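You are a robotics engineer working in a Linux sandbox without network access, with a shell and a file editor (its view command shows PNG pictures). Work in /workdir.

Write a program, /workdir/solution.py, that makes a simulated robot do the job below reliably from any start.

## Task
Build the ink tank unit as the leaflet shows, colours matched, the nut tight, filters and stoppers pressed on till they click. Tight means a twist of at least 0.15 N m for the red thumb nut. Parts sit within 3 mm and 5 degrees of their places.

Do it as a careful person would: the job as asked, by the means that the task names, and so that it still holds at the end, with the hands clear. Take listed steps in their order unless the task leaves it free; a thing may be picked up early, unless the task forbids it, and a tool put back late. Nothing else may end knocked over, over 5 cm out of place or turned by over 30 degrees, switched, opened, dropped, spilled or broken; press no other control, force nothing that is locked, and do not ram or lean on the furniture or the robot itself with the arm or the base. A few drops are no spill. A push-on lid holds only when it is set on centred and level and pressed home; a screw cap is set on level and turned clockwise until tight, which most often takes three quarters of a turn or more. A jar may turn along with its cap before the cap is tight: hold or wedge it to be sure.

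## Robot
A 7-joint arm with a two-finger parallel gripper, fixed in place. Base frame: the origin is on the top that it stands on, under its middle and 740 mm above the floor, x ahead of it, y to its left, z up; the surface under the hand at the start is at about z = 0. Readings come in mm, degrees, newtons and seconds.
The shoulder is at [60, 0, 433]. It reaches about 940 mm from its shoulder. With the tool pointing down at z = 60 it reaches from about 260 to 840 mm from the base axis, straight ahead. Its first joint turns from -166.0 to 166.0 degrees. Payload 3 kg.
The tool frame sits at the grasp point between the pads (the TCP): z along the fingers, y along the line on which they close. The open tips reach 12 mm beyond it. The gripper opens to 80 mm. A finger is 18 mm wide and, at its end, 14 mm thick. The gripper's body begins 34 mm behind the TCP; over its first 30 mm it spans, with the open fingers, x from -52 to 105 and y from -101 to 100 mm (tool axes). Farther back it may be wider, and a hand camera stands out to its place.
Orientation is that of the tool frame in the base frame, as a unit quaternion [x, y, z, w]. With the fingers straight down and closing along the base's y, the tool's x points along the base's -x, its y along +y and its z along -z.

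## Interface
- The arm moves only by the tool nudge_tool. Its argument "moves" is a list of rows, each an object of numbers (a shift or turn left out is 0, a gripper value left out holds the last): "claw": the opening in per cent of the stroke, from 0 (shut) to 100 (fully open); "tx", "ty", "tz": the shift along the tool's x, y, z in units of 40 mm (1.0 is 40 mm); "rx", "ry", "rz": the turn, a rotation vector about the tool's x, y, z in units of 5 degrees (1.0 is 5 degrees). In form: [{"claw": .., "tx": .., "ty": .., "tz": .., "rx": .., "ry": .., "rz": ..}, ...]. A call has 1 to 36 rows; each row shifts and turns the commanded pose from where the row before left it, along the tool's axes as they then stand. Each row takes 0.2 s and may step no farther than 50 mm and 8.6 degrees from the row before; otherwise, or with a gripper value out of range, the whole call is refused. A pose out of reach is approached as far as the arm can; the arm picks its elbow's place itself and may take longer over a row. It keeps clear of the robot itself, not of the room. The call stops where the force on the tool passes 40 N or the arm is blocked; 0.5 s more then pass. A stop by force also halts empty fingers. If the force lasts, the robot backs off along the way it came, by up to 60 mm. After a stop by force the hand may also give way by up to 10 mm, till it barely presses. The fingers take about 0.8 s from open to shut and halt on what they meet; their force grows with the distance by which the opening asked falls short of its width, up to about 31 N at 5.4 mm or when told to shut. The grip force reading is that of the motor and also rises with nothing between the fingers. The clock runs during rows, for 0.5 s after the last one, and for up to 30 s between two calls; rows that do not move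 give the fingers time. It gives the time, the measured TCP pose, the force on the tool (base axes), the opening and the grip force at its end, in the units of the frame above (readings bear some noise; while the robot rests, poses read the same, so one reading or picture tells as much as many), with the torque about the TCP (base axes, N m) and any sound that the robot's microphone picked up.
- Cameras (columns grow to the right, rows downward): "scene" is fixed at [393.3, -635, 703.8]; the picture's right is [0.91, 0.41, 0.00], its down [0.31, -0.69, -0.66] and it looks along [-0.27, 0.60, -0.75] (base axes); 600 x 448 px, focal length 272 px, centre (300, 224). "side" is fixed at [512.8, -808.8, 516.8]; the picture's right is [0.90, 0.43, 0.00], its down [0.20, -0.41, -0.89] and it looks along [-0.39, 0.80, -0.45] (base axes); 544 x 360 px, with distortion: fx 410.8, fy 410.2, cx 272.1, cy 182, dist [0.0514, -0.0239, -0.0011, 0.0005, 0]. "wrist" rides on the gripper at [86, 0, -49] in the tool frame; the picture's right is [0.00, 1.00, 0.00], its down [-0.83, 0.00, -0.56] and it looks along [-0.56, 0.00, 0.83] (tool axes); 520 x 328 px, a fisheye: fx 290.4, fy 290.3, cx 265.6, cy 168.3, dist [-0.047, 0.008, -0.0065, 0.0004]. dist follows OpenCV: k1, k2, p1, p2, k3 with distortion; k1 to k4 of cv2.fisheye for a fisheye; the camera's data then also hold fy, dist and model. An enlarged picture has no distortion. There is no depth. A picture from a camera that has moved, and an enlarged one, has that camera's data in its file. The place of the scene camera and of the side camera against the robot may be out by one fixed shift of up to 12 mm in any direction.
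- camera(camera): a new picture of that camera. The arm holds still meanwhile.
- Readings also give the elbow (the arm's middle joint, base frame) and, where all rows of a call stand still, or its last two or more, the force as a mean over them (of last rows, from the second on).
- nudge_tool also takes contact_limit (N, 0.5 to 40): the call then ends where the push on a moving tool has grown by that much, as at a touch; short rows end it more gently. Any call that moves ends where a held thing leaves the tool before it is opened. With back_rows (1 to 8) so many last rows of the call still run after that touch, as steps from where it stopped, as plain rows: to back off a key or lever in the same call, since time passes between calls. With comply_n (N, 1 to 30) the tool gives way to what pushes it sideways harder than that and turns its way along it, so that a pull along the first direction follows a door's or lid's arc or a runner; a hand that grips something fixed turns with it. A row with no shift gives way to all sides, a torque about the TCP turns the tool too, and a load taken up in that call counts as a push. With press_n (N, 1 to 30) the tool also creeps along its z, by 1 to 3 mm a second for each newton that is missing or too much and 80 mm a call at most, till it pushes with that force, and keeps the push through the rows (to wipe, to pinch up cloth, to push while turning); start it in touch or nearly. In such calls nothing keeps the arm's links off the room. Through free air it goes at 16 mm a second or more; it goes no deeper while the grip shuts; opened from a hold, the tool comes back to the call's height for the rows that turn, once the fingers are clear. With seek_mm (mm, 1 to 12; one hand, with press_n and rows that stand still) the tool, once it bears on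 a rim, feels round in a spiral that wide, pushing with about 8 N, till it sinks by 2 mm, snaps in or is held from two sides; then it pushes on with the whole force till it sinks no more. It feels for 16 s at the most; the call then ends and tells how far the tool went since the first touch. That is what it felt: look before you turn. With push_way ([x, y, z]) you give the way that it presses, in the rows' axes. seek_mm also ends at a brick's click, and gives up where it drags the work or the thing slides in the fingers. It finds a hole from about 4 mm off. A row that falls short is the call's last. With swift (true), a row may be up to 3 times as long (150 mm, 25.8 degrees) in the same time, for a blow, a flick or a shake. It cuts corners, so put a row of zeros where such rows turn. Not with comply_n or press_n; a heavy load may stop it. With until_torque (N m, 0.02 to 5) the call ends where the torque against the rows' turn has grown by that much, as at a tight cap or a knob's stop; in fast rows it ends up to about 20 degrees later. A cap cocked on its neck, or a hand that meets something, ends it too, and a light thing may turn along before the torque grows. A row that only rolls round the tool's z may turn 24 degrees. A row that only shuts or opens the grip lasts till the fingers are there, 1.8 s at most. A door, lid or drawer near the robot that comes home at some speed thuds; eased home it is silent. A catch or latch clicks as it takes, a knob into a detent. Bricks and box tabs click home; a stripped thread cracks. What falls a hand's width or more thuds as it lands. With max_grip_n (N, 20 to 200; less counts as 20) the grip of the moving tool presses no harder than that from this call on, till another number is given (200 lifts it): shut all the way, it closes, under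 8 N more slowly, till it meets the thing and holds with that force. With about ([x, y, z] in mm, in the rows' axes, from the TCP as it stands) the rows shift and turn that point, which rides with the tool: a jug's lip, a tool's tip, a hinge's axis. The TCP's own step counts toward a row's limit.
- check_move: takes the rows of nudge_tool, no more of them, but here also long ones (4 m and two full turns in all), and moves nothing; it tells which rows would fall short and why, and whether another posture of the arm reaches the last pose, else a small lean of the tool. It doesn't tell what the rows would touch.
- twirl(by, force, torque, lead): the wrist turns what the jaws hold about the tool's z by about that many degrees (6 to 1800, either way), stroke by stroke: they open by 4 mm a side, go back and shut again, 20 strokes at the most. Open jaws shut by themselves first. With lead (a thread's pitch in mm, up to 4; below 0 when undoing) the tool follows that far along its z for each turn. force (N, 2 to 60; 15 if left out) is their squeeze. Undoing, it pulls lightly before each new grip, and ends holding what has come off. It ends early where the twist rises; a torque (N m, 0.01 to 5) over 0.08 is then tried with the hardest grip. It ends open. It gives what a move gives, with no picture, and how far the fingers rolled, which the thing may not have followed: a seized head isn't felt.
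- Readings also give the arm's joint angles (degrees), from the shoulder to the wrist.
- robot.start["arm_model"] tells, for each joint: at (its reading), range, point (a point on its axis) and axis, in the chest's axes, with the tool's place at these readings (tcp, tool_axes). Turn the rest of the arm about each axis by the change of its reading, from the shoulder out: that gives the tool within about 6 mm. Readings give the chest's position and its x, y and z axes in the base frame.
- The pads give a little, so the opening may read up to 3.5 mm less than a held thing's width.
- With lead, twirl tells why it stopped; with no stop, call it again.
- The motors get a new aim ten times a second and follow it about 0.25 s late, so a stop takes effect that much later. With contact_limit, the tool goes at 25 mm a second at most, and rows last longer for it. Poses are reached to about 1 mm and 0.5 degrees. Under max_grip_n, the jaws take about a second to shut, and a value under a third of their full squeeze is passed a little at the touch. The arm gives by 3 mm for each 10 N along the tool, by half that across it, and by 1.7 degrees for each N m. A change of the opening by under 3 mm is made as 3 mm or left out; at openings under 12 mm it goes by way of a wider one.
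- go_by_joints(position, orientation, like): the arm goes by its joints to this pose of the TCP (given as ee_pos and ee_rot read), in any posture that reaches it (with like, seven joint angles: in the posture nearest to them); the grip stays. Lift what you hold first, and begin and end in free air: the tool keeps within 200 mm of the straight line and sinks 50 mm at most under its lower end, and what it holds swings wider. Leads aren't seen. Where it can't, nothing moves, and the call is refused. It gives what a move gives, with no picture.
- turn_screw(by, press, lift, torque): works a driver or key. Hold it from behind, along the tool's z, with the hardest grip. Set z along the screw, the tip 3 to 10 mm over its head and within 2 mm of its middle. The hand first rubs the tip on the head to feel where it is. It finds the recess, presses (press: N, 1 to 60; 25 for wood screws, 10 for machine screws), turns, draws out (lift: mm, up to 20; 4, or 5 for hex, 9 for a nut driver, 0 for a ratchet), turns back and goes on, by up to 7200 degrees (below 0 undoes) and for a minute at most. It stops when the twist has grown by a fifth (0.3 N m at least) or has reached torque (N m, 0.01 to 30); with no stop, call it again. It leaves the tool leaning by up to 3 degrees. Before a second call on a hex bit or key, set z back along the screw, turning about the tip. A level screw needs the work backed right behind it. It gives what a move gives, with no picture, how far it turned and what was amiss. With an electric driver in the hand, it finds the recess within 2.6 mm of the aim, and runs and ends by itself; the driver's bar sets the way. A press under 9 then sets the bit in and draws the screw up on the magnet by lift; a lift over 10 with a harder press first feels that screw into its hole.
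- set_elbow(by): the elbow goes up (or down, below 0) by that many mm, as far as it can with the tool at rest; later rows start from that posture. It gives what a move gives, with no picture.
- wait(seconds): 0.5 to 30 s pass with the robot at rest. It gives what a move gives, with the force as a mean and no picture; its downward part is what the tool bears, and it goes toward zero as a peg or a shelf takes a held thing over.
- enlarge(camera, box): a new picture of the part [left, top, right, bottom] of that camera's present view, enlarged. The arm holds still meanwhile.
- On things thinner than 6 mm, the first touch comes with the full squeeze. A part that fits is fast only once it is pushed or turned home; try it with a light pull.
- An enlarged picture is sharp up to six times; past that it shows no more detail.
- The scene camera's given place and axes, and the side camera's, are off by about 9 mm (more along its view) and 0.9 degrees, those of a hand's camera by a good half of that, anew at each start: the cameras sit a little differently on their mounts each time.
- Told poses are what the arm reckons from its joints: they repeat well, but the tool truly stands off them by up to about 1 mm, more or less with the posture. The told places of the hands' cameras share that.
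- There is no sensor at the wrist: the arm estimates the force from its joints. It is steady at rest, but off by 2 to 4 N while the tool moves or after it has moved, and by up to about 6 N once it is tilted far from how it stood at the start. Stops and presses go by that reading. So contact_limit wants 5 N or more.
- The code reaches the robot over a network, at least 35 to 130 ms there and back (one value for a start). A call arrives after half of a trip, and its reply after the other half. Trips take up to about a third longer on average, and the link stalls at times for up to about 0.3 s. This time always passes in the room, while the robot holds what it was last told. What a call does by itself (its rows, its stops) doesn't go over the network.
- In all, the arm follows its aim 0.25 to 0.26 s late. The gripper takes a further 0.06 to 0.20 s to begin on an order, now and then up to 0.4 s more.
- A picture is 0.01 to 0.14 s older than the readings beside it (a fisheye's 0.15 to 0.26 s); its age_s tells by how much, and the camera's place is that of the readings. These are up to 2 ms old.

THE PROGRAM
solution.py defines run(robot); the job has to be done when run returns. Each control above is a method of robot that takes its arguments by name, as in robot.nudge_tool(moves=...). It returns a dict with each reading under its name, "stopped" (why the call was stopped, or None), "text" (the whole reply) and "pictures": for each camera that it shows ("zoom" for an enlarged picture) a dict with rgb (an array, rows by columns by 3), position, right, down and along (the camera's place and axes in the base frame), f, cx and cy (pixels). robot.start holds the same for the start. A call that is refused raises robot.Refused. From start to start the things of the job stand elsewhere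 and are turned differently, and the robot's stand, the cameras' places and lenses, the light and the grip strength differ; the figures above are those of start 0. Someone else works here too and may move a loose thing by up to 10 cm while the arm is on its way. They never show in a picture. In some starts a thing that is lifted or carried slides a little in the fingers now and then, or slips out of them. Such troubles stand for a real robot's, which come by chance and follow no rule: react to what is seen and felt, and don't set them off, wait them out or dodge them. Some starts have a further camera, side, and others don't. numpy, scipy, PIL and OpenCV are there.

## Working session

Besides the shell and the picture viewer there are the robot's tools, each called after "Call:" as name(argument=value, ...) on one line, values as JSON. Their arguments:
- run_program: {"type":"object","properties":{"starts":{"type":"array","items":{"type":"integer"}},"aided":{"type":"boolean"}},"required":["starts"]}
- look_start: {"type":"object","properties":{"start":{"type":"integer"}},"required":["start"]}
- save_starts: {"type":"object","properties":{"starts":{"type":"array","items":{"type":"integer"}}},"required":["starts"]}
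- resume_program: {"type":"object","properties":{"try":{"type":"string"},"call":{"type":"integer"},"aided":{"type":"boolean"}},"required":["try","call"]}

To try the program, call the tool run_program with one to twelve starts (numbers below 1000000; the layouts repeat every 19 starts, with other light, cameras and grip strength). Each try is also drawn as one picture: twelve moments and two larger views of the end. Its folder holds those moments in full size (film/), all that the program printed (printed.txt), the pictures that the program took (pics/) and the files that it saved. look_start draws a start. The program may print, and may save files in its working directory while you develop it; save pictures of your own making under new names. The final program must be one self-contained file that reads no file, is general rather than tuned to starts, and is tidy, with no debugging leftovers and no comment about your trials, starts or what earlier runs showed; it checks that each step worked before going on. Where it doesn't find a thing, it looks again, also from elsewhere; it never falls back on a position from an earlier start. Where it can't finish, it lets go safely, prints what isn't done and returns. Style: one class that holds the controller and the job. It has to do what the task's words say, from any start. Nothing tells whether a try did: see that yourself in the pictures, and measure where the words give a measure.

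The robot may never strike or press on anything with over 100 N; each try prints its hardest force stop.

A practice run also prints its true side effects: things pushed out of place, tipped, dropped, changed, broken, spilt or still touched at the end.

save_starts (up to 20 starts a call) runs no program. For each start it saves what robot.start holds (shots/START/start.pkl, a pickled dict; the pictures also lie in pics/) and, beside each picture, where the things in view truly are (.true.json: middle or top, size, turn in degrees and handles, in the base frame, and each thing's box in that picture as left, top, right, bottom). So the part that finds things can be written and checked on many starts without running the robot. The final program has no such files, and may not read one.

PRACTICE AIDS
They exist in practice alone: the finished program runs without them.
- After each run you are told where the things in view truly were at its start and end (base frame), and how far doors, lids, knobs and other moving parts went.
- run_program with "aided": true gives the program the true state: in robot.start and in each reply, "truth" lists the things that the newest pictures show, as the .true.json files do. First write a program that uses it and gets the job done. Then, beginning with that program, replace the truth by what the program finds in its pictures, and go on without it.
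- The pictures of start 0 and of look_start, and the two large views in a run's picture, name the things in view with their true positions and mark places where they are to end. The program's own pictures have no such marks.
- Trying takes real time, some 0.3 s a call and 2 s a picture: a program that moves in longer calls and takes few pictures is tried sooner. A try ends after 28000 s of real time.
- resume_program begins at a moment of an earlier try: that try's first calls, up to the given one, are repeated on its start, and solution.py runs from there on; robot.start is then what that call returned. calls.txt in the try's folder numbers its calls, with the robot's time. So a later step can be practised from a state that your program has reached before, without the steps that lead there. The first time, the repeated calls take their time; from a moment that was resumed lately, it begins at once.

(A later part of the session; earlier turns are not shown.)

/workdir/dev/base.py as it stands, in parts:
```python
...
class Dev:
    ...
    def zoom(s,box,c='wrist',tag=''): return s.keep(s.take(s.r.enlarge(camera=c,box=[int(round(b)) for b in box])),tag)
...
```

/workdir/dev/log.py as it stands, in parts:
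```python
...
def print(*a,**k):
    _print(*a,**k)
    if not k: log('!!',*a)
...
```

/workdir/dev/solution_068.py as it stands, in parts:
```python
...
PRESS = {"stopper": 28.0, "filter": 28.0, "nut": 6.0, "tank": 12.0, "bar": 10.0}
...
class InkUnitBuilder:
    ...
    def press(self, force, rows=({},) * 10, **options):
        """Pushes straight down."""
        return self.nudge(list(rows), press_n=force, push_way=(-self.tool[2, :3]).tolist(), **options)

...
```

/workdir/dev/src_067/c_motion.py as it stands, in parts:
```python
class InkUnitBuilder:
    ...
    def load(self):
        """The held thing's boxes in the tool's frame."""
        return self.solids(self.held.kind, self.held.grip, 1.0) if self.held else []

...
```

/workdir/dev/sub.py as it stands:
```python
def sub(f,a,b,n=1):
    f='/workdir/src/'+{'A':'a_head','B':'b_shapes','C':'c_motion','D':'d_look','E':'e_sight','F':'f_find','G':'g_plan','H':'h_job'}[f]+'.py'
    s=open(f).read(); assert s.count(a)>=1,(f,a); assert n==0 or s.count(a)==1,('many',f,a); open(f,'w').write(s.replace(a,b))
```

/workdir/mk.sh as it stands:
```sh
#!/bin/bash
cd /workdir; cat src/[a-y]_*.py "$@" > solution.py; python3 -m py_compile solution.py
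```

View /workdir/runs/068_start174/film.png

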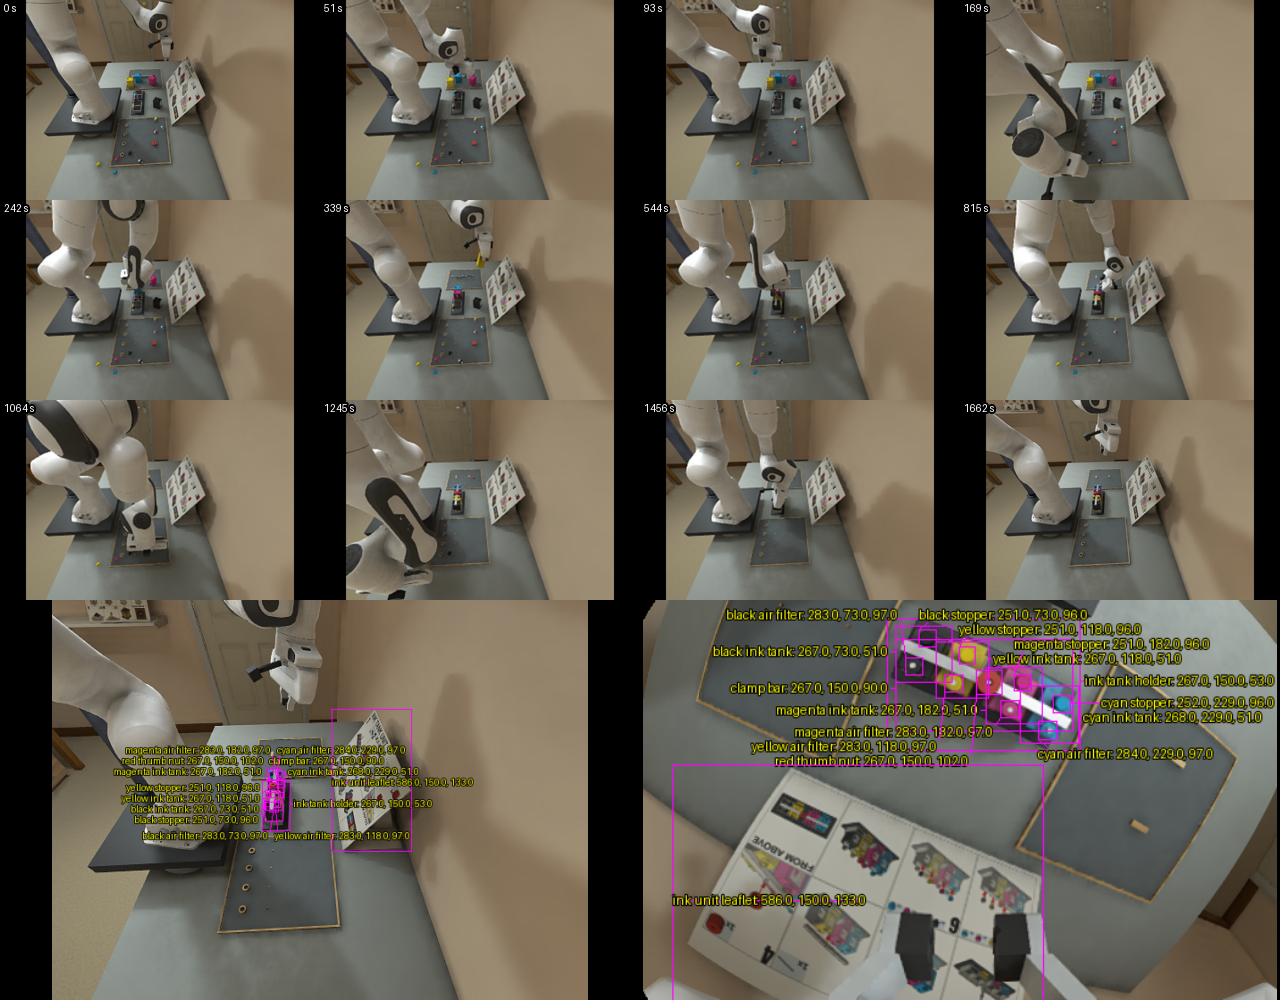

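```bash
cd /workdir && ls runs/068_start174/pics | tail -5; ls runs/068_start174/pics | wc -l; python3 - <<'E'
import glob,json,os
L=[l.split() for l in open('/workdir/runs/068_start174/calls.txt')]
ab={'go_by_joints':'G','nudge_tool':'n','wait':'w','enlarge':'E','check_move':'c','twirl':'T'}
s=''
for l in L[600:]:
    if int(l[0])%20==1: s+='\n%s %s '%(l[0],l[1])
    s+=ab.get(l[3],l[3])+' '
print(s)
f=sorted(glob.glob('/workdir/runs/068_start174/pics/*.json'))
print(open(f[-1]).read()[:600])
E
```

```text
895_zoom.png
912_zoom.json
912_zoom.png
914_zoom.json
914_zoom.png
286

601 1193.4 n w c n G G G G G G n n n G G G G G G G 
621 1229.9 w E G G w E n G G G w E n n n w c n G G 
641 1267.1 G n n n G w E G w E n G G G w E n n n w 
661 1302.7 c n G G G G G G G n n n G G G G G G G G 
681 1340.1 w E G w E n G G G w E n n n w c n G G G 
701 1398.3 G G G G G G G G n n n G w E G w E n G w 
721 1431.6 E n n n w c n G G G w E w E n n n n n n 
741 1459.9 G G G w E G w E n G w E n n n w c n G G 
761 1490.4 G G w E w E n n n n n n n G G G w E w E 
781 1519.0 n n n w c n G G G w E G w E n G G G w E 
801 1564.1 w E n n n n n n G w E w E n n n n n w E 
821 1591.5 w E G G G G G w E G w E n G w E n n n w 
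841 1619.5 c n G G G G G G G w E w E n n n n n n w 
861 1650.3 c n G G G G G G 
{"position": [308.9, 176.4, 188.9], "right": [0.7077, -0.7064, 0.0076], "down": [-0.5909, -0.586, 0.5545], "along": [-0.3873, -0.3969, -0.8322], "f": 413.7, "cx": 266.9, "cy": 221.4, "age_s": 0.173}
```

```bash
cd /workdir && python3 - <<'E'
import glob,json,os,numpy as np
L=[l.split() for l in open('/workdir/runs/068_start174/calls.txt')]
E=[l for l in L if l[3]=='enlarge']
f=sorted(glob.glob('/workdir/runs/068_start174/pics/*zoom.json'))
print(len(E),len(f))
for l,p in list(zip(E,f))[-42:]:
    j=json.load(open(p)); P=np.array(j['position']); a=np.array(j['along'])
    print(l[0],l[1],os.path.basename(p),P,(P+a*(10-P[2])/a[2]).round())
E
sed -n 764,812p runs/068_start174/calls.txt | tr '\n' ';'
```

```text
140 140
550 1099.7 600_zoom.json [346.8 228.7 122. ] [-99. 228.  10.]
552 1101.0 602_zoom.json [346.8 228.7 122. ] [-99. 228.  10.]
564 1126.4 615_zoom.json [ 169.  -189.5  196.4] [ 181. -257.   10.]
568 1133.2 619_zoom.json [ 100.  -320.9  175.3] [ 186. -248.   10.]
574 1145.1 625_zoom.json [ 151.9 -244.2  151.3] [ 128. -237.   10.]
589 1170.7 640_zoom.json [ 288.3 -146.9  196.2] [ 353. -170.   10.]
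592 1175.7 643_zoom.json [ 367.7 -273.1  174.4] [ 347. -162.   10.]
598 1188.3 650_zoom.json [ 328.5 -160.8  152.3] [ 295. -148.   10.]
622 1230.0 674_zoom.json [ 100.7 -205.4  190.4] [  89. -271.   10.]
626 1235.2 678_zoom.json [ 171.3 -336.8  169.9] [  88. -267.   10.]
632 1251.7 685_zoom.json [  36.1 -328.6   97.7] [  76. -284.   10.]
647 1278.1 700_zoom.json [ 298.4 -127.7  195.1] [ 351. -171.   10.]
650 1283.2 703_zoom.json [ 366.7 -272.5  174.7] [ 347. -162.   10.]
656 1296.6 709_zoom.json [ 330.9 -166.2  152.8] [ 298. -155.   10.]
682 1340.2 736_zoom.json [ 196.9 -183.2  195.2] [ 249. -228.   10.]
685 1344.6 739_zoom.json [ 228.5 -328.8  174. ] [ 248. -219.   10.]
691 1383.8 746_zoom.json [ 238.9 -122.1   66.4] [ 245. -221.   10.]
714 1420.3 771_zoom.json [255.7 457.  207. ] [219. 520.  10.]
717 1425.0 774_zoom.json [116.2 511.5 185.7] [235. 511.  10.]
721 1431.6 778_zoom.json [210.  457.2 146.3] [213. 472.  10.]
732 1445.3 789_zoom.json [201.5  64.  221.3] [225.  68.  10.]
734 1447.0 791_zoom.json [201.5  64.  221.3] [225.  68.  10.]
745 1464.3 803_zoom.json [356.7 406.9 209. ] [460. 494.  10.]
748 1470.3 806_zoom.json [486.8 469.  177.9] [379. 431.  10.]
752 1477.7 810_zoom.json [403.3 352.5 113.3] [391. 422.  10.]
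764 1493.5 822_zoom.json [313.1 129.6 187.6] [221. 207.  10.]
766 1494.8 824_zoom.json [313.1 129.6 187.5] [221. 207.  10.]
778 1515.7 836_zoom.json [180.1 223.2 199.9] [291. 159.  10.]
780 1518.0 838_zoom.json [180.1 223.2 199.9] [291. 159.  10.]
791 1533.5 850_zoom.json [387.2 251.5 250.2] [263. 148.  10.]
794 1536.4 853_zoom.json [424.5 150.8 249.4] [260. 150.  10.]
800 1561.9 859_zoom.json [179.7 223.8 199.8] [291. 159.  10.]
802 1564.2 861_zoom.json [179.7 223.7 199.8] [291. 159.  10.]
811 1576.7 870_zoom.json [179.7 222.9 197.2] [289. 159.  10.]
813 1579.0 872_zoom.json [179.7 222.9 197.2] [289. 159.  10.]
820 1589.2 879_zoom.json [179.5 222.5 197.7] [291. 159.  10.]
822 1591.6 881_zoom.json [179.5 222.5 197.7] [291. 159.  10.]
829 1601.3 888_zoom.json [324.5 407.1 178.7] [304. 520.  10.]
832 1605.7 891_zoom.json [404.6 548.2 178.8] [297. 509.  10.]
836 1612.8 895_zoom.json [340.6 438.9 113.3] [311. 503.  10.]
851 1633.8 912_zoom.json [308.9 176.4 188.9] [226.  91.  10.]
853 1635.1 914_zoom.json [308.9 176.4 188.9] [226.  91.  10.]
764 1493.5 s enlarge;765 1494.7 s wait;766 1494.8 s enlarge;767 1496.4 s nudge_tool;768 1499.2 s nudge_tool;769 1500.5 s nudge_tool;770 1503.5 s nudge_tool;771 1506.0 s nudge_tool;772 1507.4 s nudge_tool;773 1508.5 s nudge_tool;774 1510.6 s go_by_joints;775 1512.4 s go_by_joints;776 1514.5 s go_by_joints;777 1515.6 s wait;778 1515.7 s enlarge;779 1517.9 s wait;780 1518.0 s enlarge;781 1519.0 s nudge_tool;782 1522.3 s nudge_tool;783 1523.3 s nudge_tool;784 1524.4 s wait;785 1524.6 s check_move;786 1526.2 s nudge_tool;787 1528.4 s go_by_joints;788 1530.3 s go_by_joints;789 1532.3 s go_by_joints;790 1533.4 s wait;791 1533.5 s enlarge;792 1535.2 s go_by_joints;793 1536.3 s wait;794 1536.4 s enlarge;795 1555.1 s nudge_tool;796 1557.0 s go_by_joints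;797 1558.8 s go_by_joints;798 1560.7 s go_by_joints;799 1561.8 s wait;800 1561.9 s enlarge;801 1564.1 s wait;802 1564.2 s enlarge;803 1565.3 s nudge_tool;804 1568.6 s nudge_tool;805 1571.3 s nudge_tool;806 1572.7 s nudge_tool;807 1573.5 s nudge_tool;808 1574.3 s nudge_tool;809 1575.5 s go_by_joints;810 1576.6 s wait;811 1576.7 s enlarge;812 1578.9 s wait;
```

```bash
cd /workdir && cat > solution.py <<'E'
import numpy as np
def run(robot):
    def show(tag,r): print(tag,r['ee_pos'],r['force'],r.get('stopped'),r.get('heard'))
    show('start',robot.start)
    for f,n in ((14,5),(22,5),(30,10),(18,4),(7,4)):
        show('press %d'%f,robot.nudge_tool(moves=[{}]*n,press_n=f))
    show('up',robot.nudge_tool(moves=[{'tz':-0.25}]))
    for k in range(3):
        show('down',robot.nudge_tool(moves=[{'tz':0.025}]*20,contact_limit=7))
        show('press 30 at once',robot.nudge_tool(moves=[{}]*10,press_n=30))
        show('up',robot.nudge_tool(moves=[{'tz':-0.25}]*2))
E
grep -h -E "press_n': 30" runs/06[47]*/log.txt | cut -c1-230 | head -40
```

```text
   #570 nudge_tool {'press_n': 30.0} [ 502.6 -102.6  122. ] F [-8.   2.8 31.9] gap 0.0  heard: snap 'snap'
   #589 nudge_tool {'press_n': 30.0} [ 501.3 -102.   122.1] F [-7.8  1.9 30.2] gap 0.0  stops so far: 1, the hardest at 40 N 
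   #600 nudge_tool {'press_n': 30.0} [ 502.9 -103.   122.1] F [-9.5  0.5 31.2] gap 0.0  stops so far: 1, the hardest at 40 N 
   #473 nudge_tool {'press_n': 30.0} [283.8  82.8 121.8] F [ 0.9  2.6 32.5] gap 0.0  heard: snap 'snap'
   #499 nudge_tool {'press_n': 30.0} [433.1 283.6 122.3] F [-7.9 -1.9 30. ] gap 0.0  heard: snap 'snap'
   #503 nudge_tool {'press_n': 30.0} [282.2  16.1 121.9] F [ 0.8  3.4 30.8] gap 0.0  heard: snap 'snap'
```

Call:
resume_program(try="068_start174", call=782)

```text
start 174: the program ran to its end; ended at 1431 s after 15 calls; force stops 0; side effects: none; picture: runs/069_start174/film.png
truly, at the start (base frame, mm): ink tank holder middle [266.0, 150.0, 53.0], turned -90.0 degrees; cyan ink tank middle [257.0, 394.0, 48.0], turned 86.0 degrees; magenta ink tank middle [379.0, 354.0, 48.0], turned 139.0 degrees; yellow ink tank middle [195.0, 340.0, 48.0], turned -90.0 degrees; black ink tank middle [408.0, 104.0, 42.0], turned 63.0 degrees; clamp bar middle [286.0, 460.0, 19.0], turned 0.0 degrees; cyan stopper middle [182.0, -311.0, 8.0], turned -151.0 degrees; cyan air filter middle [430.0, -82.0, 14.0], turned -161.0 degrees; magenta stopper middle [181.0, -251.0, 14.0], turned -16.0 degrees; magenta air filter middle [387.0, -103.0, 14.0], turned -41.0 degrees; yellow stopper middle [90.0, -270.0, 8.0], turned -132.0 degrees; yellow air filter middle [388.0, -16.0, 14.0], turned 155.0 degrees; black stopper middle [246.0, -226.0, 14.0], turned -14.0 degrees; black air filter middle [306.0, -270.0, 14.0], turned -124.0 degrees; red thumb nut middle [379.0, -177.0, 14.0], turned 168.0 degrees; ink unit leaflet middle [586.0, 150.0, 133.0], turned -90.0 degrees
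truly, at the end (base frame, mm): ink tank holder middle [266.0, 150.0, 53.0], turned -90.0 degrees; cyan ink tank middle [267.0, 228.0, 52.0], turned -90.0 degrees; magenta ink tank middle [266.0, 182.0, 52.0], turned -90.0 degrees; yellow ink tank middle [266.0, 118.0, 52.0], turned -91.0 degrees; black ink tank middle [266.0, 71.0, 52.0], turned -90.0 degrees; clamp bar middle [443.0, 263.0, 13.0], turned 71.0 degrees; cyan stopper middle [251.0, 228.0, 96.0], turned -10.0 degrees; cyan air filter middle [283.0, 228.0, 98.0], turned 13.0 degrees; magenta stopper middle [250.0, 182.0, 96.0], turned -45.0 degrees; magenta air filter middle [282.0, 182.0, 98.0], turned 21.0 degrees; yellow air filter middle [282.0, 117.0, 99.0], turned 1.0 degrees; black stopper middle [256.0, 73.0, 103.0], turned 110.0 degrees; black air filter middle [282.0, 71.0, 99.0], turned -7.0 degrees; red thumb nut middle [320.0, 115.0, 13.0], turned 34.0 degrees; ink tank tray middle [307.0, 442.0, 7.0], turned -91.0 degrees; ink unit leaflet middle [586.0, 150.0, 133.0], turned -90.0 degrees
start [250.1, 181.9, 118.6] [-0.3, -1.1, 3.8] stopped in row 13: the force on the tool changed by as much as was asked; the commanded pose now lies on the row's line, as far along as the tool got None
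press 14 [250.2, 181.7, 118.4] [-2.1, -0.6, 14.5] None None
press 22 [250.0, 181.3, 118.2] [-0.9, 1.2, 21.2] None None
press 30 [250.1, 181.3, 118.1] [-1.6, 0.5, 30.5] None None
press 18 [250.2, 181.5, 118.2] [-0.6, -0.7, 17.4] None None
press 7 [250.3, 181.7, 118.3] [-0.8, -1.5, 12.1] None None
up [250.4, 182.3, 126.3] [-0.9, -0.8, -0.8] None None
down [250.7, 182.2, 118.5] [-0.1, -0.5, 3.7] stopped in row 11: the force on the tool changed by as much as was asked; the commanded pose now lies on the row's line, as far along as the tool got None
press 30 at once [250.2, 181.9, 118.1] [-0.9, -0.4, 29.4] None None
up [251.1, 182.1, 131.9] [-0.6, -0.7, -1.2] None None
down [250.8, 182.4, 118.5] [0.2, -0.8, 1.7] stopped in row 16: the force on the tool changed by as much as was asked; the commanded pose now lies on the row's line, as far along as the tool got None
press 30 at once [250.2, 181.8, 118.3] [-1.2, 1.5, 30.0] None None
up [250.5, 181.9, 132.0] [0.3, -0.7, -0.5] None None
down [250.7, 182.6, 118.7] [-0.2, -0.5, 0.2] stopped in row 16: the force on the tool changed by as much as was asked; the commanded pose now lies on the row's line, as far along as the tool got None
press 30 at once [250.3, 181.8, 118.2] [-1.1, 2.8, 30.2] None None
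up [250.9, 182.3, 132.6] [-1.1, 0.9, -0.7] None None
```

```bash
cd /workdir && python3 - <<'E'
import sys; sys.path.insert(0,'dev')
from sub import sub
sub('H','''        """Presses on a part's top with the shut fingers. Tells whether it clicked."""''',
'''        """Presses on a part's top with the shut fingers, easing the push on and off. Tells whether it clicked."""''')
sub('H','''        self.press(PRESS[thing.kind] + 2)
''','''        for share in (0.5, 0.75, 1.0, 0.5):
            self.press(share * (PRESS[thing.kind] + 2))
''')
E
./mk.sh && diff solution.py dev/solution_068.py; awk 'length>120' solution.py; cp solution.py dev/solution_070.py
```

```text
1929c1929
<         """Presses on a part's top with the shut fingers, easing the push on and off. Tells whether it clicked."""
---
>         """Presses on a part's top with the shut fingers. Tells whether it clicked."""
1933,1934c1933
<         for share in (0.5, 0.75, 1.0, 0.5):
<             self.press(share * (PRESS[thing.kind] + 2))
---
>         self.press(PRESS[thing.kind] + 2)
```

Call:
run_program(starts=[180,181,182,183,184,185,186,187,188,189,190,191])

```text
start 180: the program ran to its end; ended at 1359 s after 737 calls; force stops 0; side effects: none; picture: runs/070_start180/film.png
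truly, at the start (base frame, mm): ink tank holder middle [450.0, 266.0, 53.0], turned 0.0 degrees; cyan ink tank middle [196.0, 207.0, 48.0], turned -76.0 degrees; magenta ink tank middle [487.0, 429.0, 42.0], turned -54.0 degrees; yellow ink tank middle [260.0, 195.0, 48.0], turned 0.0 degrees; black ink tank middle [376.0, 380.0, 42.0], turned -68.0 degrees; clamp bar middle [140.0, 286.0, 19.0], turned 90.0 degrees; cyan stopper middle [690.0, 86.0, 8.0], turned 171.0 degrees; cyan air filter middle [676.0, 273.0, 15.0], turned -145.0 degrees; magenta stopper middle [687.0, 13.0, 8.0], turned 72.0 degrees; magenta air filter middle [711.0, 399.0, 15.0], turned 100.0 degrees; yellow stopper middle [825.0, 132.0, 8.0], turned -149.0 degrees; yellow air filter middle [631.0, 355.0, 15.0], turned 91.0 degrees; black stopper middle [735.0, 178.0, 14.0], turned 152.0 degrees; black air filter middle [786.0, 390.0, 15.0], turned 12.0 degrees; red thumb nut middle [778.0, 311.0, 14.0], turned -5.0 degrees; ink unit leaflet middle [428.0, 581.0, 133.0], turned 1.0 degrees
truly, at the end (base frame, mm): ink tank holder middle [449.0, 264.0, 53.0], turned -1.0 degrees; cyan ink tank middle [371.0, 266.0, 51.0], turned 0.0 degrees; magenta ink tank middle [418.0, 265.0, 51.0], turned -1.0 degrees; yellow ink tank middle [481.0, 264.0, 51.0], turned -1.0 degrees; black ink tank middle [527.0, 264.0, 51.0], turned -1.0 degrees; clamp bar middle [449.0, 264.0, 90.0], turned 179.0 degrees; cyan stopper middle [371.0, 250.0, 96.0], turned -8.0 degrees; cyan air filter middle [371.0, 282.0, 97.0], turned 130.0 degrees; magenta stopper middle [417.0, 249.0, 96.0], turned -100.0 degrees; magenta air filter middle [418.0, 281.0, 97.0], turned 108.0 degrees; yellow stopper middle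 [481.0, 248.0, 96.0], turned 53.0 degrees; yellow air filter middle [481.0, 280.0, 97.0], turned 64.0 degrees; black stopper middle [527.0, 248.0, 96.0], turned -82.0 degrees; black air filter middle [528.0, 280.0, 97.0], turned 66.0 degrees; red thumb nut middle [449.0, 264.0, 102.0], turned 75.0 degrees
Trouble with the yellow tank: stopped in row 4: the held thing left the tool.
The ink tank unit is built.

start 181: the program ran to its end; ended at 1714 s after 886 calls; force stops 0; side effects: none; picture: runs/070_start181/film.png
truly, at the start (base frame, mm): ink tank holder middle [266.0, 250.0, 53.0], turned -90.0 degrees; cyan ink tank middle [269.0, 440.0, 48.0], turned -90.0 degrees; magenta ink tank middle [387.0, 238.0, 42.0], turned 72.0 degrees; yellow ink tank middle [195.0, 440.0, 48.0], turned -90.0 degrees; black ink tank middle [343.0, 440.0, 48.0], turned -90.0 degrees; clamp bar middle [286.0, 560.0, 19.0], turned 0.0 degrees; cyan stopper middle [226.0, -132.0, 14.0], turned 170.0 degrees; cyan air filter middle [306.0, -191.0, 15.0], turned -128.0 degrees; magenta stopper middle [234.0, -3.0, 14.0], turned -145.0 degrees; magenta air filter middle [317.0, -152.0, 14.0], turned 71.0 degrees; yellow stopper middle [169.0, 11.0, 14.0], turned -57.0 degrees; yellow air filter middle [388.0, 310.0, 9.0], turned -95.0 degrees; black stopper middle [229.0, -196.0, 15.0], turned 91.0 degrees; black air filter middle [264.0, -134.0, 15.0], turned 92.0 degrees; red thumb nut middle [338.0, -51.0, 14.0], turned -118.0 degrees; ink unit leaflet middle [586.0, 250.0, 133.0], turned -90.0 degrees
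truly, at the end (base frame, mm): ink tank holder middle [266.0, 249.0, 53.0], turned -90.0 degrees; cyan ink tank middle [267.0, 326.0, 51.0], turned -90.0 degrees; magenta ink tank middle [266.0, 281.0, 51.0], turned -90.0 degrees; yellow ink tank middle [266.0, 217.0, 51.0], turned -90.0 degrees; black ink tank middle [265.0, 170.0, 51.0], turned -90.0 degrees; clamp bar middle [267.0, 248.0, 90.0], turned -91.0 degrees; cyan stopper middle [251.0, 326.0, 96.0], turned 57.0 degrees; cyan air filter middle [283.0, 326.0, 98.0], turned 13.0 degrees; magenta stopper middle [250.0, 281.0, 96.0], turned 150.0 degrees; magenta air filter middle [282.0, 281.0, 98.0], turned 19.0 degrees; yellow stopper middle [250.0, 217.0, 96.0], turned -157.0 degrees; yellow air filter middle [282.0, 217.0, 98.0], turned 9.0 degrees; black stopper middle [249.0, 170.0, 96.0], turned -12.0 degrees; black air filter middle [281.0, 170.0, 97.0], turned -14.0 degrees; red thumb nut middle [266.0, 249.0, 102.0], turned 12.0 degrees; ink unit leaflet middle [586.0, 250.0, 133.0], turned -90.0 degrees
Trouble with the black stopper: the held thing left the tool.
The ink tank unit is built.

start 182: the program ran to its end; ended at 1488 s after 784 calls; force stops 0; side effects: none; picture: runs/070_start182/film.png
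truly, at the start (base frame, mm): ink tank holder middle [266.0, 150.0, 53.0], turned -90.0 degrees; cyan ink tank middle [222.0, 408.0, 48.0], turned -167.0 degrees; magenta ink tank middle [366.0, 156.0, 42.0], turned -62.0 degrees; yellow ink tank middle [195.0, 340.0, 48.0], turned -90.0 degrees; black ink tank middle [320.0, 336.0, 48.0], turned -61.0 degrees; clamp bar middle [286.0, 460.0, 19.0], turned 0.0 degrees; cyan stopper middle [239.0, -137.0, 14.0], turned 36.0 degrees; cyan air filter middle [352.0, -119.0, 15.0], turned 126.0 degrees; magenta stopper middle [175.0, -103.0, 14.0], turned 8.0 degrees; magenta air filter middle [346.0, -298.0, 10.0], turned -34.0 degrees; yellow stopper middle [207.0, -339.0, 8.0], turned 60.0 degrees; yellow air filter middle [397.0, 64.0, 9.0], turned -83.0 degrees; black stopper middle [103.0, -202.0, 8.0], turned 99.0 degrees; black air filter middle [428.0, -91.0, 15.0], turned 173.0 degrees; red thumb nut middle [351.0, -215.0, 14.0], turned -60.0 degrees; ink unit leaflet middle [581.0, 158.0, 133.0], turned -91.0 degrees
truly, at the end (base frame, mm): ink tank holder middle [265.0, 150.0, 53.0], turned -90.0 degrees; cyan ink tank middle [265.0, 227.0, 51.0], turned -90.0 degrees; magenta ink tank middle [265.0, 182.0, 51.0], turned -90.0 degrees; yellow ink tank middle [266.0, 118.0, 51.0], turned -89.0 degrees; black ink tank middle [266.0, 72.0, 51.0], turned -90.0 degrees; clamp bar middle [265.0, 149.0, 90.0], turned 90.0 degrees; cyan stopper middle [249.0, 227.0, 96.0], turned -20.0 degrees; cyan air filter middle [281.0, 227.0, 97.0], turned 13.0 degrees; magenta stopper middle [249.0, 181.0, 96.0], turned -156.0 degrees; magenta air filter middle [281.0, 182.0, 97.0], turned -9.0 degrees; yellow stopper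 middle [250.0, 118.0, 96.0], turned -33.0 degrees; yellow air filter middle [282.0, 118.0, 97.0], turned -13.0 degrees; black stopper middle [250.0, 72.0, 96.0], turned 1.0 degrees; black air filter middle [282.0, 72.0, 97.0], turned 11.0 degrees; red thumb nut middle [265.0, 150.0, 102.0], turned 92.0 degrees; ink unit leaflet middle [581.0, 158.0, 133.0], turned -91.0 degrees
The ink tank unit is built.

start 183: the program ran to its end; ended at 1405 s after 730 calls; force stops 0; side effects: none; picture: runs/070_start183/film.png
truly, at the start (base frame, mm): ink tank holder middle [450.0, 266.0, 53.0], turned 0.0 degrees; cyan ink tank middle [260.0, 269.0, 48.0], turned 0.0 degrees; magenta ink tank middle [246.0, 392.0, 48.0], turned -28.0 degrees; yellow ink tank middle [260.0, 195.0, 48.0], turned 0.0 degrees; black ink tank middle [386.0, 401.0, 42.0], turned 14.0 degrees; clamp bar middle [140.0, 286.0, 19.0], turned 90.0 degrees; cyan stopper middle [798.0, 142.0, 8.0], turned -53.0 degrees; cyan air filter middle [718.0, 300.0, 14.0], turned -88.0 degrees; magenta stopper middle [862.0, 237.0, 14.0], turned -1.0 degrees; magenta air filter middle [806.0, 359.0, 14.0], turned 12.0 degrees; yellow stopper middle [705.0, 231.0, 14.0], turned 72.0 degrees; yellow air filter middle [491.0, 356.0, 9.0], turned -153.0 degrees; black stopper middle [746.0, 122.0, 8.0], turned -3.0 degrees; black air filter middle [690.0, 395.0, 14.0], turned -60.0 degrees; red thumb nut middle [833.0, 313.0, 14.0], turned 68.0 degrees
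truly, at the end (base frame, mm): ink tank holder middle [449.0, 265.0, 53.0], turned 0.0 degrees; cyan ink tank middle [371.0, 266.0, 51.0], turned -1.0 degrees; magenta ink tank middle [417.0, 265.0, 51.0], turned -1.0 degrees; yellow ink tank middle [481.0, 265.0, 51.0], turned 0.0 degrees; black ink tank middle [527.0, 265.0, 51.0], turned 0.0 degrees; clamp bar middle [449.0, 265.0, 90.0], turned 180.0 degrees; cyan stopper middle [371.0, 250.0, 96.0], turned 79.0 degrees; cyan air filter middle [372.0, 282.0, 97.0], turned 78.0 degrees; magenta stopper middle [417.0, 249.0, 96.0], turned -135.0 degrees; magenta air filter middle [417.0, 281.0, 97.0], turned 59.0 degrees; yellow stopper middle [481.0, 249.0, 96.0], turned -115.0 degrees; yellow air filter middle [481.0, 281.0, 97.0], turned 104.0 degrees; black stopper middle [527.0, 249.0, 96.0], turned -70.0 degrees; black air filter middle [527.0, 281.0, 97.0], turned 68.0 degrees; red thumb nut middle [449.0, 265.0, 102.0], turned 4.0 degrees
The ink tank unit is built.

start 184: the program ran to its end; ended at 10525 s after 3416 calls; force stops 0; side effects: none; picture: runs/070_start184/film.png
truly, at the start (base frame, mm): ink tank holder middle [266.0, 50.0, 53.0], turned -90.0 degrees; cyan ink tank middle [107.0, 308.0, 42.0], turned -20.0 degrees; magenta ink tank middle [370.0, 99.0, 42.0], turned 15.0 degrees; yellow ink tank middle [240.0, 306.0, 48.0], turned 158.0 degrees; black ink tank middle [443.0, -1.0, 42.0], turned 141.0 degrees; clamp bar middle [286.0, 360.0, 19.0], turned 0.0 degrees; cyan stopper middle [188.0, -341.0, 14.0], turned -86.0 degrees; cyan air filter middle [325.0, -188.0, 14.0], turned 149.0 degrees; magenta stopper middle [244.0, -187.0, 14.0], turned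 -35.0 degrees; magenta air filter middle [400.0, -182.0, 14.0], turned -90.0 degrees; yellow stopper middle [62.0, -235.0, 8.0], turned -109.0 degrees; yellow air filter middle [358.0, 37.0, 9.0], turned 39.0 degrees; black stopper middle [164.0, -171.0, 14.0], turned -147.0 degrees; black air filter middle [349.0, -237.0, 14.0], turned -69.0 degrees; red thumb nut middle [389.0, -259.0, 14.0], turned 126.0 degrees; ink unit leaflet middle [586.0, 50.0, 133.0], turned -90.0 degrees
truly, at the end (base frame, mm): ink tank holder middle [266.0, 50.0, 53.0], turned -90.0 degrees; cyan ink tank middle [266.0, 128.0, 52.0], turned -90.0 degrees; magenta ink tank middle [357.0, 68.0, 20.0], turned -124.0 degrees; yellow ink tank middle [266.0, 19.0, 52.0], turned -90.0 degrees; black ink tank middle [266.0, -27.0, 52.0], turned -90.0 degrees; clamp bar middle [286.0, 360.0, 19.0], turned 0.0 degrees; cyan stopper middle [188.0, -341.0, 14.0], turned -86.0 degrees; cyan air filter middle [325.0, -188.0, 14.0], turned 149.0 degrees; magenta stopper middle [244.0, -187.0, 14.0], turned -35.0 degrees; magenta air filter middle [400.0, -182.0, 14.0], turned -90.0 degrees; yellow stopper middle [62.0, -235.0, 8.0], turned -109.0 degrees; yellow air filter middle [473.0, -102.0, 8.0], turned -113.0 degrees; black stopper middle [164.0, -171.0, 14.0], turned -147.0 degrees; black air filter middle [349.0, -237.0, 14.0], turned -69.0 degrees; red thumb nut middle [389.0, -259.0, 14.0], turned 126.0 degrees
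Trouble with the magenta tank: stopped in row 4: the held thing left the tool.
Trouble with the magenta tank: the held thing left the tool.
Trouble with the magenta tank: I don't find the magenta tank.
Trouble with the magenta tank: I don't find the magenta tank.
Trouble with the magenta tank: I don't find the magenta tank.
Trouble with the yellow tank: I don't find the magenta tank.
Trouble with the yellow tank: I don't find the magenta tank.
Trouble with the black tank: I don't find the magenta tank.
Trouble with the black tank: I don't find the magenta tank.
Trouble with the yellow tank: I don't find the magenta tank.
Trouble with the yellow tank: I don't find the magenta tank.
Trouble with the black tank: I don't find the magenta tank.
Trouble with the black tank: I don't find the magenta tank.
Trouble with the magenta tank: I don't find the magenta tank.
Trouble with the magenta tank: something was in the way of the fingers at the magenta tank.
Trouble with the black tank: stopped in row 4: the held thing left the tool.
Trouble with the magenta tank: I don't find the magenta tank.
Trouble with the magenta tank: I don't find the magenta tank.
Trouble with the magenta tank: I don't find the magenta tank.
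Trouble with the magenta tank: I don't find the magenta tank.
Trouble with the magenta tank: I don't find the magenta tank.
Trouble with the magenta tank: I don't find the magenta tank.
Not done: magenta tank, thumb nut, cyan filter, magenta filter, yellow filter, black filter, cyan stopper, magenta stopper, yellow stopper, black stopper, clamp bar.

start 185: the program ran to its end; ended at 1374 s after 724 calls; force stops 0; side effects: none; picture: runs/070_start185/film.png
truly, at the start (base frame, mm): ink tank holder middle [436.0, -59.0, 53.0], turned -45.0 degrees; cyan ink tank middle [303.0, 77.0, 48.0], turned -45.0 degrees; magenta ink tank middle [515.0, 28.0, 42.0], turned -167.0 degrees; yellow ink tank middle [260.0, 117.0, 48.0], turned -56.0 degrees; black ink tank middle [459.0, 76.0, 42.0], turned -140.0 degrees; clamp bar middle [230.0, 174.0, 19.0], turned 45.0 degrees; cyan stopper middle [451.0, -338.0, 8.0], turned 145.0 degrees; cyan air filter middle [706.0, -264.0, 15.0], turned -146.0 degrees; magenta stopper middle [669.0, -387.0, 14.0], turned 68.0 degrees; magenta air filter middle [786.0, -267.0, 14.0], turned 155.0 degrees; yellow stopper middle [702.0, -407.0, 14.0], turned 61.0 degrees; yellow air filter middle [613.0, 10.0, 9.0], turned -168.0 degrees; black stopper middle [565.0, -452.0, 8.0], turned 160.0 degrees; black air filter middle [768.0, -306.0, 14.0], turned 136.0 degrees; red thumb nut middle [666.0, -246.0, 14.0], turned -179.0 degrees; ink unit leaflet middle [662.0, 167.0, 133.0], turned -45.0 degrees
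truly, at the end (base frame, mm): ink tank holder middle [389.0, -127.0, 53.0], turned -44.0 degrees; cyan ink tank middle [333.0, -73.0, 52.0], turned -44.0 degrees; magenta ink tank middle [366.0, -105.0, 51.0], turned -44.0 degrees; yellow ink tank middle [412.0, -150.0, 51.0], turned -44.0 degrees; black ink tank middle [445.0, -182.0, 51.0], turned -44.0 degrees; clamp bar middle [389.0, -127.0, 90.0], turned -44.0 degrees; cyan stopper middle [322.0, -85.0, 96.0], turned 45.0 degrees; cyan air filter middle [344.0, -62.0, 98.0], turned 35.0 degrees; magenta stopper middle [354.0, -116.0, 96.0], turned 3.0 degrees; magenta air filter middle [377.0, -93.0, 98.0], turned 79.0 degrees; yellow stopper middle [401.0, -161.0, 96.0], turned -111.0 degrees; yellow air filter middle [423.0, -138.0, 98.0], turned 22.0 degrees; black stopper middle [434.0, -193.0, 96.0], turned -116.0 degrees; black air filter middle [456.0, -170.0, 97.0], turned 56.0 degrees; red thumb nut middle [389.0, -127.0, 102.0], turned -74.0 degrees
Trouble with the cyan tank: the unit is no longer where it was.
The ink tank unit is built.

start 186: the program ran to its end; ended at 1558 s after 830 calls; force stops 0; side effects: none; picture: runs/070_start186/film.png
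truly, at the start (base frame, mm): ink tank holder middle [266.0, 50.0, 53.0], turned -90.0 degrees; cyan ink tank middle [269.0, 240.0, 48.0], turned -90.0 degrees; magenta ink tank middle [381.0, -40.0, 42.0], turned -159.0 degrees; yellow ink tank middle [195.0, 240.0, 48.0], turned -90.0 degrees; black ink tank middle [390.0, 122.0, 42.0], turned 108.0 degrees; clamp bar middle [286.0, 360.0, 19.0], turned 0.0 degrees; cyan stopper middle [97.0, -408.0, 8.0], turned 25.0 degrees; cyan air filter middle [328.0, -349.0, 15.0], turned 166.0 degrees; magenta stopper middle [52.0, -347.0, 8.0], turned 21.0 degrees; magenta air filter middle [365.0, -366.0, 15.0], turned 112.0 degrees; yellow stopper middle [245.0, -276.0, 14.0], turned 75.0 degrees; yellow air filter middle [371.0, 32.0, 9.0], turned -148.0 degrees; black stopper middle [172.0, -187.0, 14.0], turned -168.0 degrees; black air filter middle [264.0, -74.0, 8.0], turned 90.0 degrees; red thumb nut middle [398.0, -265.0, 14.0], turned 142.0 degrees; ink fittings tray middle [306.0, -240.0, 8.0], turned -90.0 degrees
truly, at the end (base frame, mm): ink tank holder middle [267.0, 50.0, 53.0], turned -90.0 degrees; cyan ink tank middle [267.0, 127.0, 51.0], turned -90.0 degrees; magenta ink tank middle [267.0, 82.0, 51.0], turned -91.0 degrees; yellow ink tank middle [267.0, 17.0, 51.0], turned -90.0 degrees; black ink tank middle [266.0, -29.0, 51.0], turned -90.0 degrees; clamp bar middle [266.0, 50.0, 90.0], turned 90.0 degrees; cyan stopper middle [251.0, 127.0, 96.0], turned -1.0 degrees; cyan air filter middle [283.0, 127.0, 97.0], turned -12.0 degrees; magenta stopper middle [251.0, 82.0, 96.0], turned -76.0 degrees; magenta air filter middle [283.0, 81.0, 97.0], turned -26.0 degrees; yellow stopper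 middle [251.0, 17.0, 96.0], turned -161.0 degrees; yellow air filter middle [283.0, 17.0, 97.0], turned -10.0 degrees; black stopper middle [250.0, -29.0, 96.0], turned -10.0 degrees; black air filter middle [282.0, -29.0, 97.0], turned 159.0 degrees; red thumb nut middle [267.0, 50.0, 102.0], turned -38.0 degrees; ink unit leaflet middle [586.0, 50.0, 133.0], turned -90.0 degrees
The ink tank unit is built.

start 187: the program ran to its end; ended at 1269 s after 714 calls; force stops 0; side effects: none; picture: runs/070_start187/film.png
truly, at the start (base frame, mm): ink tank holder middle [450.0, 266.0, 53.0], turned 0.0 degrees; cyan ink tank middle [260.0, 269.0, 48.0], turned 0.0 degrees; magenta ink tank middle [237.0, 380.0, 48.0], turned -48.0 degrees; yellow ink tank middle [260.0, 195.0, 48.0], turned 0.0 degrees; black ink tank middle [412.0, 401.0, 42.0], turned 107.0 degrees; clamp bar middle [140.0, 286.0, 19.0], turned 90.0 degrees; cyan stopper middle [862.0, 252.0, 14.0], turned -110.0 degrees; cyan air filter middle [813.0, 339.0, 15.0], turned -51.0 degrees; magenta stopper middle [754.0, 94.0, 8.0], turned 101.0 degrees; magenta air filter middle [713.0, 319.0, 15.0], turned -52.0 degrees; yellow stopper middle [702.0, 150.0, 15.0], turned 165.0 degrees; yellow air filter middle [620.0, 422.0, 15.0], turned -85.0 degrees; black stopper middle [791.0, 182.0, 14.0], turned -78.0 degrees; black air filter middle [777.0, 323.0, 15.0], turned 112.0 degrees; red thumb nut middle [726.0, 424.0, 14.0], turned 8.0 degrees; ink tank tray middle [160.0, 306.0, 7.0], turned 0.0 degrees
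truly, at the end (base frame, mm): ink tank holder middle [448.0, 263.0, 53.0], turned -1.0 degrees; cyan ink tank middle [370.0, 265.0, 51.0], turned -1.0 degrees; magenta ink tank middle [416.0, 264.0, 51.0], turned -1.0 degrees; yellow ink tank middle [479.0, 262.0, 51.0], turned -1.0 degrees; black ink tank middle [526.0, 261.0, 51.0], turned -1.0 degrees; clamp bar middle [448.0, 263.0, 90.0], turned 179.0 degrees; cyan stopper middle [370.0, 249.0, 96.0], turned 80.0 degrees; cyan air filter middle [371.0, 281.0, 97.0], turned 131.0 degrees; magenta stopper middle [416.0, 248.0, 96.0], turned -102.0 degrees; magenta air filter middle [416.0, 280.0, 97.0], turned 78.0 degrees; yellow stopper middle [479.0, 246.0, 96.0], turned -82.0 degrees; yellow air filter middle [480.0, 278.0, 97.0], turned 22.0 degrees; black stopper middle [525.0, 245.0, 96.0], turned -36.0 degrees; black air filter middle [526.0, 277.0, 97.0], turned 130.0 degrees; red thumb nut middle [448.0, 263.0, 102.0], turned 35.0 degrees
The ink tank unit is built.

start 188: the program ran to its end; ended at 1452 s after 788 calls; force stops 0; side effects: none; picture: runs/070_start188/film.png
truly, at the start (base frame, mm): ink tank holder middle [266.0, 50.0, 53.0], turned -90.0 degrees; cyan ink tank middle [228.0, 305.0, 48.0], turned 41.0 degrees; magenta ink tank middle [387.0, 271.0, 48.0], turned -118.0 degrees; yellow ink tank middle [195.0, 240.0, 48.0], turned -90.0 degrees; black ink tank middle [368.0, 123.0, 42.0], turned 39.0 degrees; clamp bar middle [286.0, 360.0, 19.0], turned 0.0 degrees; cyan stopper middle [141.0, -377.0, 8.0], turned 16.0 degrees; cyan air filter middle [370.0, -179.0, 15.0], turned 141.0 degrees; magenta stopper middle [56.0, -165.0, 8.0], turned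 -23.0 degrees; magenta air filter middle [351.0, -352.0, 15.0], turned 172.0 degrees; yellow stopper middle [52.0, -265.0, 8.0], turned -144.0 degrees; yellow air filter middle [402.0, -4.0, 9.0], turned 169.0 degrees; black stopper middle [241.0, -334.0, 14.0], turned -76.0 degrees; black air filter middle [316.0, -360.0, 15.0], turned -21.0 degrees; red thumb nut middle [408.0, -222.0, 14.0], turned -65.0 degrees; ink fittings tray middle [306.0, -240.0, 8.0], turned -78.0 degrees
truly, at the end (base frame, mm): ink tank holder middle [266.0, 50.0, 53.0], turned -90.0 degrees; cyan ink tank middle [266.0, 129.0, 51.0], turned -90.0 degrees; magenta ink tank middle [266.0, 83.0, 51.0], turned -90.0 degrees; yellow ink tank middle [266.0, 18.0, 51.0], turned -90.0 degrees; black ink tank middle [265.0, -28.0, 51.0], turned -90.0 degrees; clamp bar middle [266.0, 51.0, 90.0], turned 90.0 degrees; cyan stopper middle [250.0, 129.0, 96.0], turned -1.0 degrees; cyan air filter middle [282.0, 129.0, 97.0], turned 12.0 degrees; magenta stopper middle [250.0, 83.0, 96.0], turned 27.0 degrees; magenta air filter middle [282.0, 82.0, 97.0], turned -1.0 degrees; yellow stopper middle [250.0, 18.0, 96.0], turned 161.0 degrees; yellow air filter middle [282.0, 18.0, 97.0], turned -21.0 degrees; black stopper middle [249.0, -28.0, 96.0], turned -11.0 degrees; black air filter middle [281.0, -28.0, 97.0], turned -13.0 degrees; red thumb nut middle [266.0, 50.0, 102.0], turned 81.0 degrees; ink unit leaflet middle [586.0, 50.0, 133.0], turned -90.0 degrees
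The ink tank unit is built.

start 189: the program ran to its end; ended at 1374 s after 776 calls; force stops 0; side effects: none; picture: runs/070_start189/film.png
truly, at the start (base frame, mm): ink tank holder middle [400.0, 266.0, 53.0], turned 0.0 degrees; cyan ink tank middle [210.0, 269.0, 48.0], turned 0.0 degrees; magenta ink tank middle [438.0, 354.0, 42.0], turned -9.0 degrees; yellow ink tank middle [210.0, 195.0, 48.0], turned 0.0 degrees; black ink tank middle [340.0, 443.0, 42.0], turned 1.0 degrees; clamp bar middle [90.0, 286.0, 19.0], turned 90.0 degrees; cyan stopper middle [693.0, 170.0, 14.0], turned -17.0 degrees; cyan air filter middle [727.0, 338.0, 15.0], turned 72.0 degrees; magenta stopper middle [732.0, 169.0, 14.0], turned 73.0 degrees; magenta air filter middle [784.0, 341.0, 15.0], turned -166.0 degrees; yellow stopper middle [722.0, 232.0, 14.0], turned 113.0 degrees; yellow air filter middle [588.0, 378.0, 15.0], turned 7.0 degrees; black stopper middle [667.0, 93.0, 8.0], turned 37.0 degrees; black air filter middle [668.0, 357.0, 15.0], turned 104.0 degrees; red thumb nut middle [648.0, 311.0, 14.0], turned -61.0 degrees; ink unit leaflet middle [400.0, 586.0, 133.0], turned 0.0 degrees
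truly, at the end (base frame, mm): ink tank holder middle [400.0, 266.0, 53.0], turned 0.0 degrees; cyan ink tank middle [322.0, 266.0, 51.0], turned 0.0 degrees; magenta ink tank middle [368.0, 266.0, 51.0], turned 0.0 degrees; yellow ink tank middle [431.0, 265.0, 51.0], turned 0.0 degrees; black ink tank middle [478.0, 265.0, 51.0], turned 0.0 degrees; clamp bar middle [400.0, 266.0, 90.0], turned -180.0 degrees; cyan stopper middle [321.0, 250.0, 96.0], turned 147.0 degrees; cyan air filter middle [322.0, 282.0, 97.0], turned 102.0 degrees; magenta stopper middle [368.0, 250.0, 96.0], turned -54.0 degrees; magenta air filter middle [368.0, 282.0, 97.0], turned 111.0 degrees; yellow stopper middle [431.0, 249.0, 96.0], turned -48.0 degrees; yellow air filter middle [431.0, 281.0, 97.0], turned -84.0 degrees; black stopper middle [478.0, 249.0, 96.0], turned -69.0 degrees; black air filter middle [478.0, 281.0, 97.0], turned 101.0 degrees; red thumb nut middle [400.0, 266.0, 102.0], turned -3.0 degrees; ink tank tray middle [110.0, 306.0, 7.0], turned 0.0 degrees
Trouble with the cyan stopper: the fingers didn't get a good hold of the cyan stopper.
The ink tank unit is built.

start 190: the program ran to its end; ended at 1786 s after 977 calls; force stops 0; side effects: none; picture: runs/070_start190/film.png
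truly, at the start (base frame, mm): ink tank holder middle [266.0, 50.0, 53.0], turned -90.0 degrees; cyan ink tank middle [269.0, 240.0, 48.0], turned -90.0 degrees; magenta ink tank middle [359.0, 147.0, 42.0], turned -34.0 degrees; yellow ink tank middle [195.0, 240.0, 48.0], turned -90.0 degrees; black ink tank middle [365.0, 27.0, 42.0], turned -120.0 degrees; clamp bar middle [286.0, 360.0, 19.0], turned 0.0 degrees; cyan stopper middle [122.0, -309.0, 8.0], turned 23.0 degrees; cyan air filter middle [396.0, -314.0, 14.0], turned -83.0 degrees; magenta stopper middle [41.0, -248.0, 8.0], turned -74.0 degrees; magenta air filter middle [331.0, -328.0, 14.0], turned -118.0 degrees; yellow stopper middle [103.0, -172.0, 8.0], turned 0.0 degrees; yellow air filter middle [356.0, -160.0, 14.0], turned -18.0 degrees; black stopper middle [218.0, -410.0, 8.0], turned 26.0 degrees; black air filter middle [416.0, -236.0, 14.0], turned -157.0 degrees; red thumb nut middle [333.0, -306.0, 14.0], turned 105.0 degrees; ink unit leaflet middle [586.0, 50.0, 133.0], turned -90.0 degrees
truly, at the end (base frame, mm): ink tank holder middle [274.0, 53.0, 53.0], turned -90.0 degrees; cyan ink tank middle [275.0, 131.0, 51.0], turned -90.0 degrees; magenta ink tank middle [274.0, 84.0, 51.0], turned -90.0 degrees; yellow ink tank middle [274.0, 21.0, 51.0], turned -90.0 degrees; black ink tank middle [273.0, -25.0, 51.0], turned -90.0 degrees; clamp bar middle [275.0, 53.0, 90.0], turned 89.0 degrees; cyan stopper middle [259.0, 131.0, 96.0], turned -163.0 degrees; cyan air filter middle [291.0, 131.0, 97.0], turned -80.0 degrees; magenta stopper middle [258.0, 85.0, 96.0], turned 72.0 degrees; magenta air filter middle [290.0, 84.0, 97.0], turned -18.0 degrees; yellow stopper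 middle [258.0, 21.0, 96.0], turned 44.0 degrees; yellow air filter middle [290.0, 21.0, 97.0], turned -29.0 degrees; black stopper middle [257.0, -25.0, 96.0], turned -1.0 degrees; black air filter middle [289.0, -25.0, 97.0], turned 10.0 degrees; red thumb nut middle [274.0, 53.0, 102.0], turned 149.0 degrees; ink unit leaflet middle [586.0, 50.0, 133.0], turned -90.0 degrees
Trouble with the cyan tank: the unit is no longer where it was.
Trouble with the magenta stopper: the held thing left the tool.
Trouble with the yellow stopper: the held thing left the tool.
The ink tank unit is built.

start 191: the program ran to its end; ended at 1343 s after 687 calls; force stops 0; side effects: none; picture: runs/070_start191/film.png
truly, at the start (base frame, mm): ink tank holder middle [500.0, 216.0, 53.0], turned 0.0 degrees; cyan ink tank middle [310.0, 219.0, 48.0], turned 0.0 degrees; magenta ink tank middle [287.0, 294.0, 48.0], turned -70.0 degrees; yellow ink tank middle [248.0, 191.0, 48.0], turned -162.0 degrees; black ink tank middle [478.0, 319.0, 42.0], turned 170.0 degrees; clamp bar middle [190.0, 236.0, 19.0], turned 90.0 degrees; cyan stopper middle [785.0, 27.0, 8.0], turned -115.0 degrees; cyan air filter middle [814.0, 286.0, 15.0], turned 82.0 degrees; magenta stopper middle [716.0, -9.0, 8.0], turned 46.0 degrees; magenta air filter middle [799.0, 361.0, 15.0], turned 14.0 degrees; yellow stopper middle [723.0, 197.0, 14.0], turned -159.0 degrees; yellow air filter middle [691.0, 311.0, 15.0], turned -110.0 degrees; black stopper middle [702.0, 38.0, 8.0], turned -112.0 degrees; black air filter middle [833.0, 322.0, 15.0], turned 61.0 degrees; red thumb nut middle [792.0, 222.0, 14.0], turned -178.0 degrees; ink fittings tray middle [790.0,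 256.0, 8.0], turned 0.0 degrees
truly, at the end (base frame, mm): ink tank holder middle [499.0, 216.0, 53.0], turned 0.0 degrees; cyan ink tank middle [421.0, 216.0, 52.0], turned 0.0 degrees; magenta ink tank middle [468.0, 216.0, 51.0], turned 0.0 degrees; yellow ink tank middle [532.0, 216.0, 51.0], turned 0.0 degrees; black ink tank middle [578.0, 216.0, 51.0], turned 0.0 degrees; clamp bar middle [499.0, 217.0, 90.0], turned 0.0 degrees; cyan stopper middle [421.0, 200.0, 96.0], turned 56.0 degrees; cyan air filter middle [422.0, 232.0, 98.0], turned 68.0 degrees; magenta stopper middle [468.0, 200.0, 96.0], turned -109.0 degrees; magenta air filter middle [468.0, 232.0, 98.0], turned 89.0 degrees; yellow stopper middle [532.0, 200.0, 96.0], turned -59.0 degrees; yellow air filter middle [532.0, 232.0, 98.0], turned 94.0 degrees; black stopper middle [578.0, 200.0, 96.0], turned -36.0 degrees; black air filter middle [578.0, 232.0, 97.0], turned 58.0 degrees; red thumb nut middle [499.0, 216.0, 102.0], turned -69.0 degrees; ink tank tray middle [209.0, 256.0, 7.0], turned 0.0 degrees
The ink tank unit is built.
```

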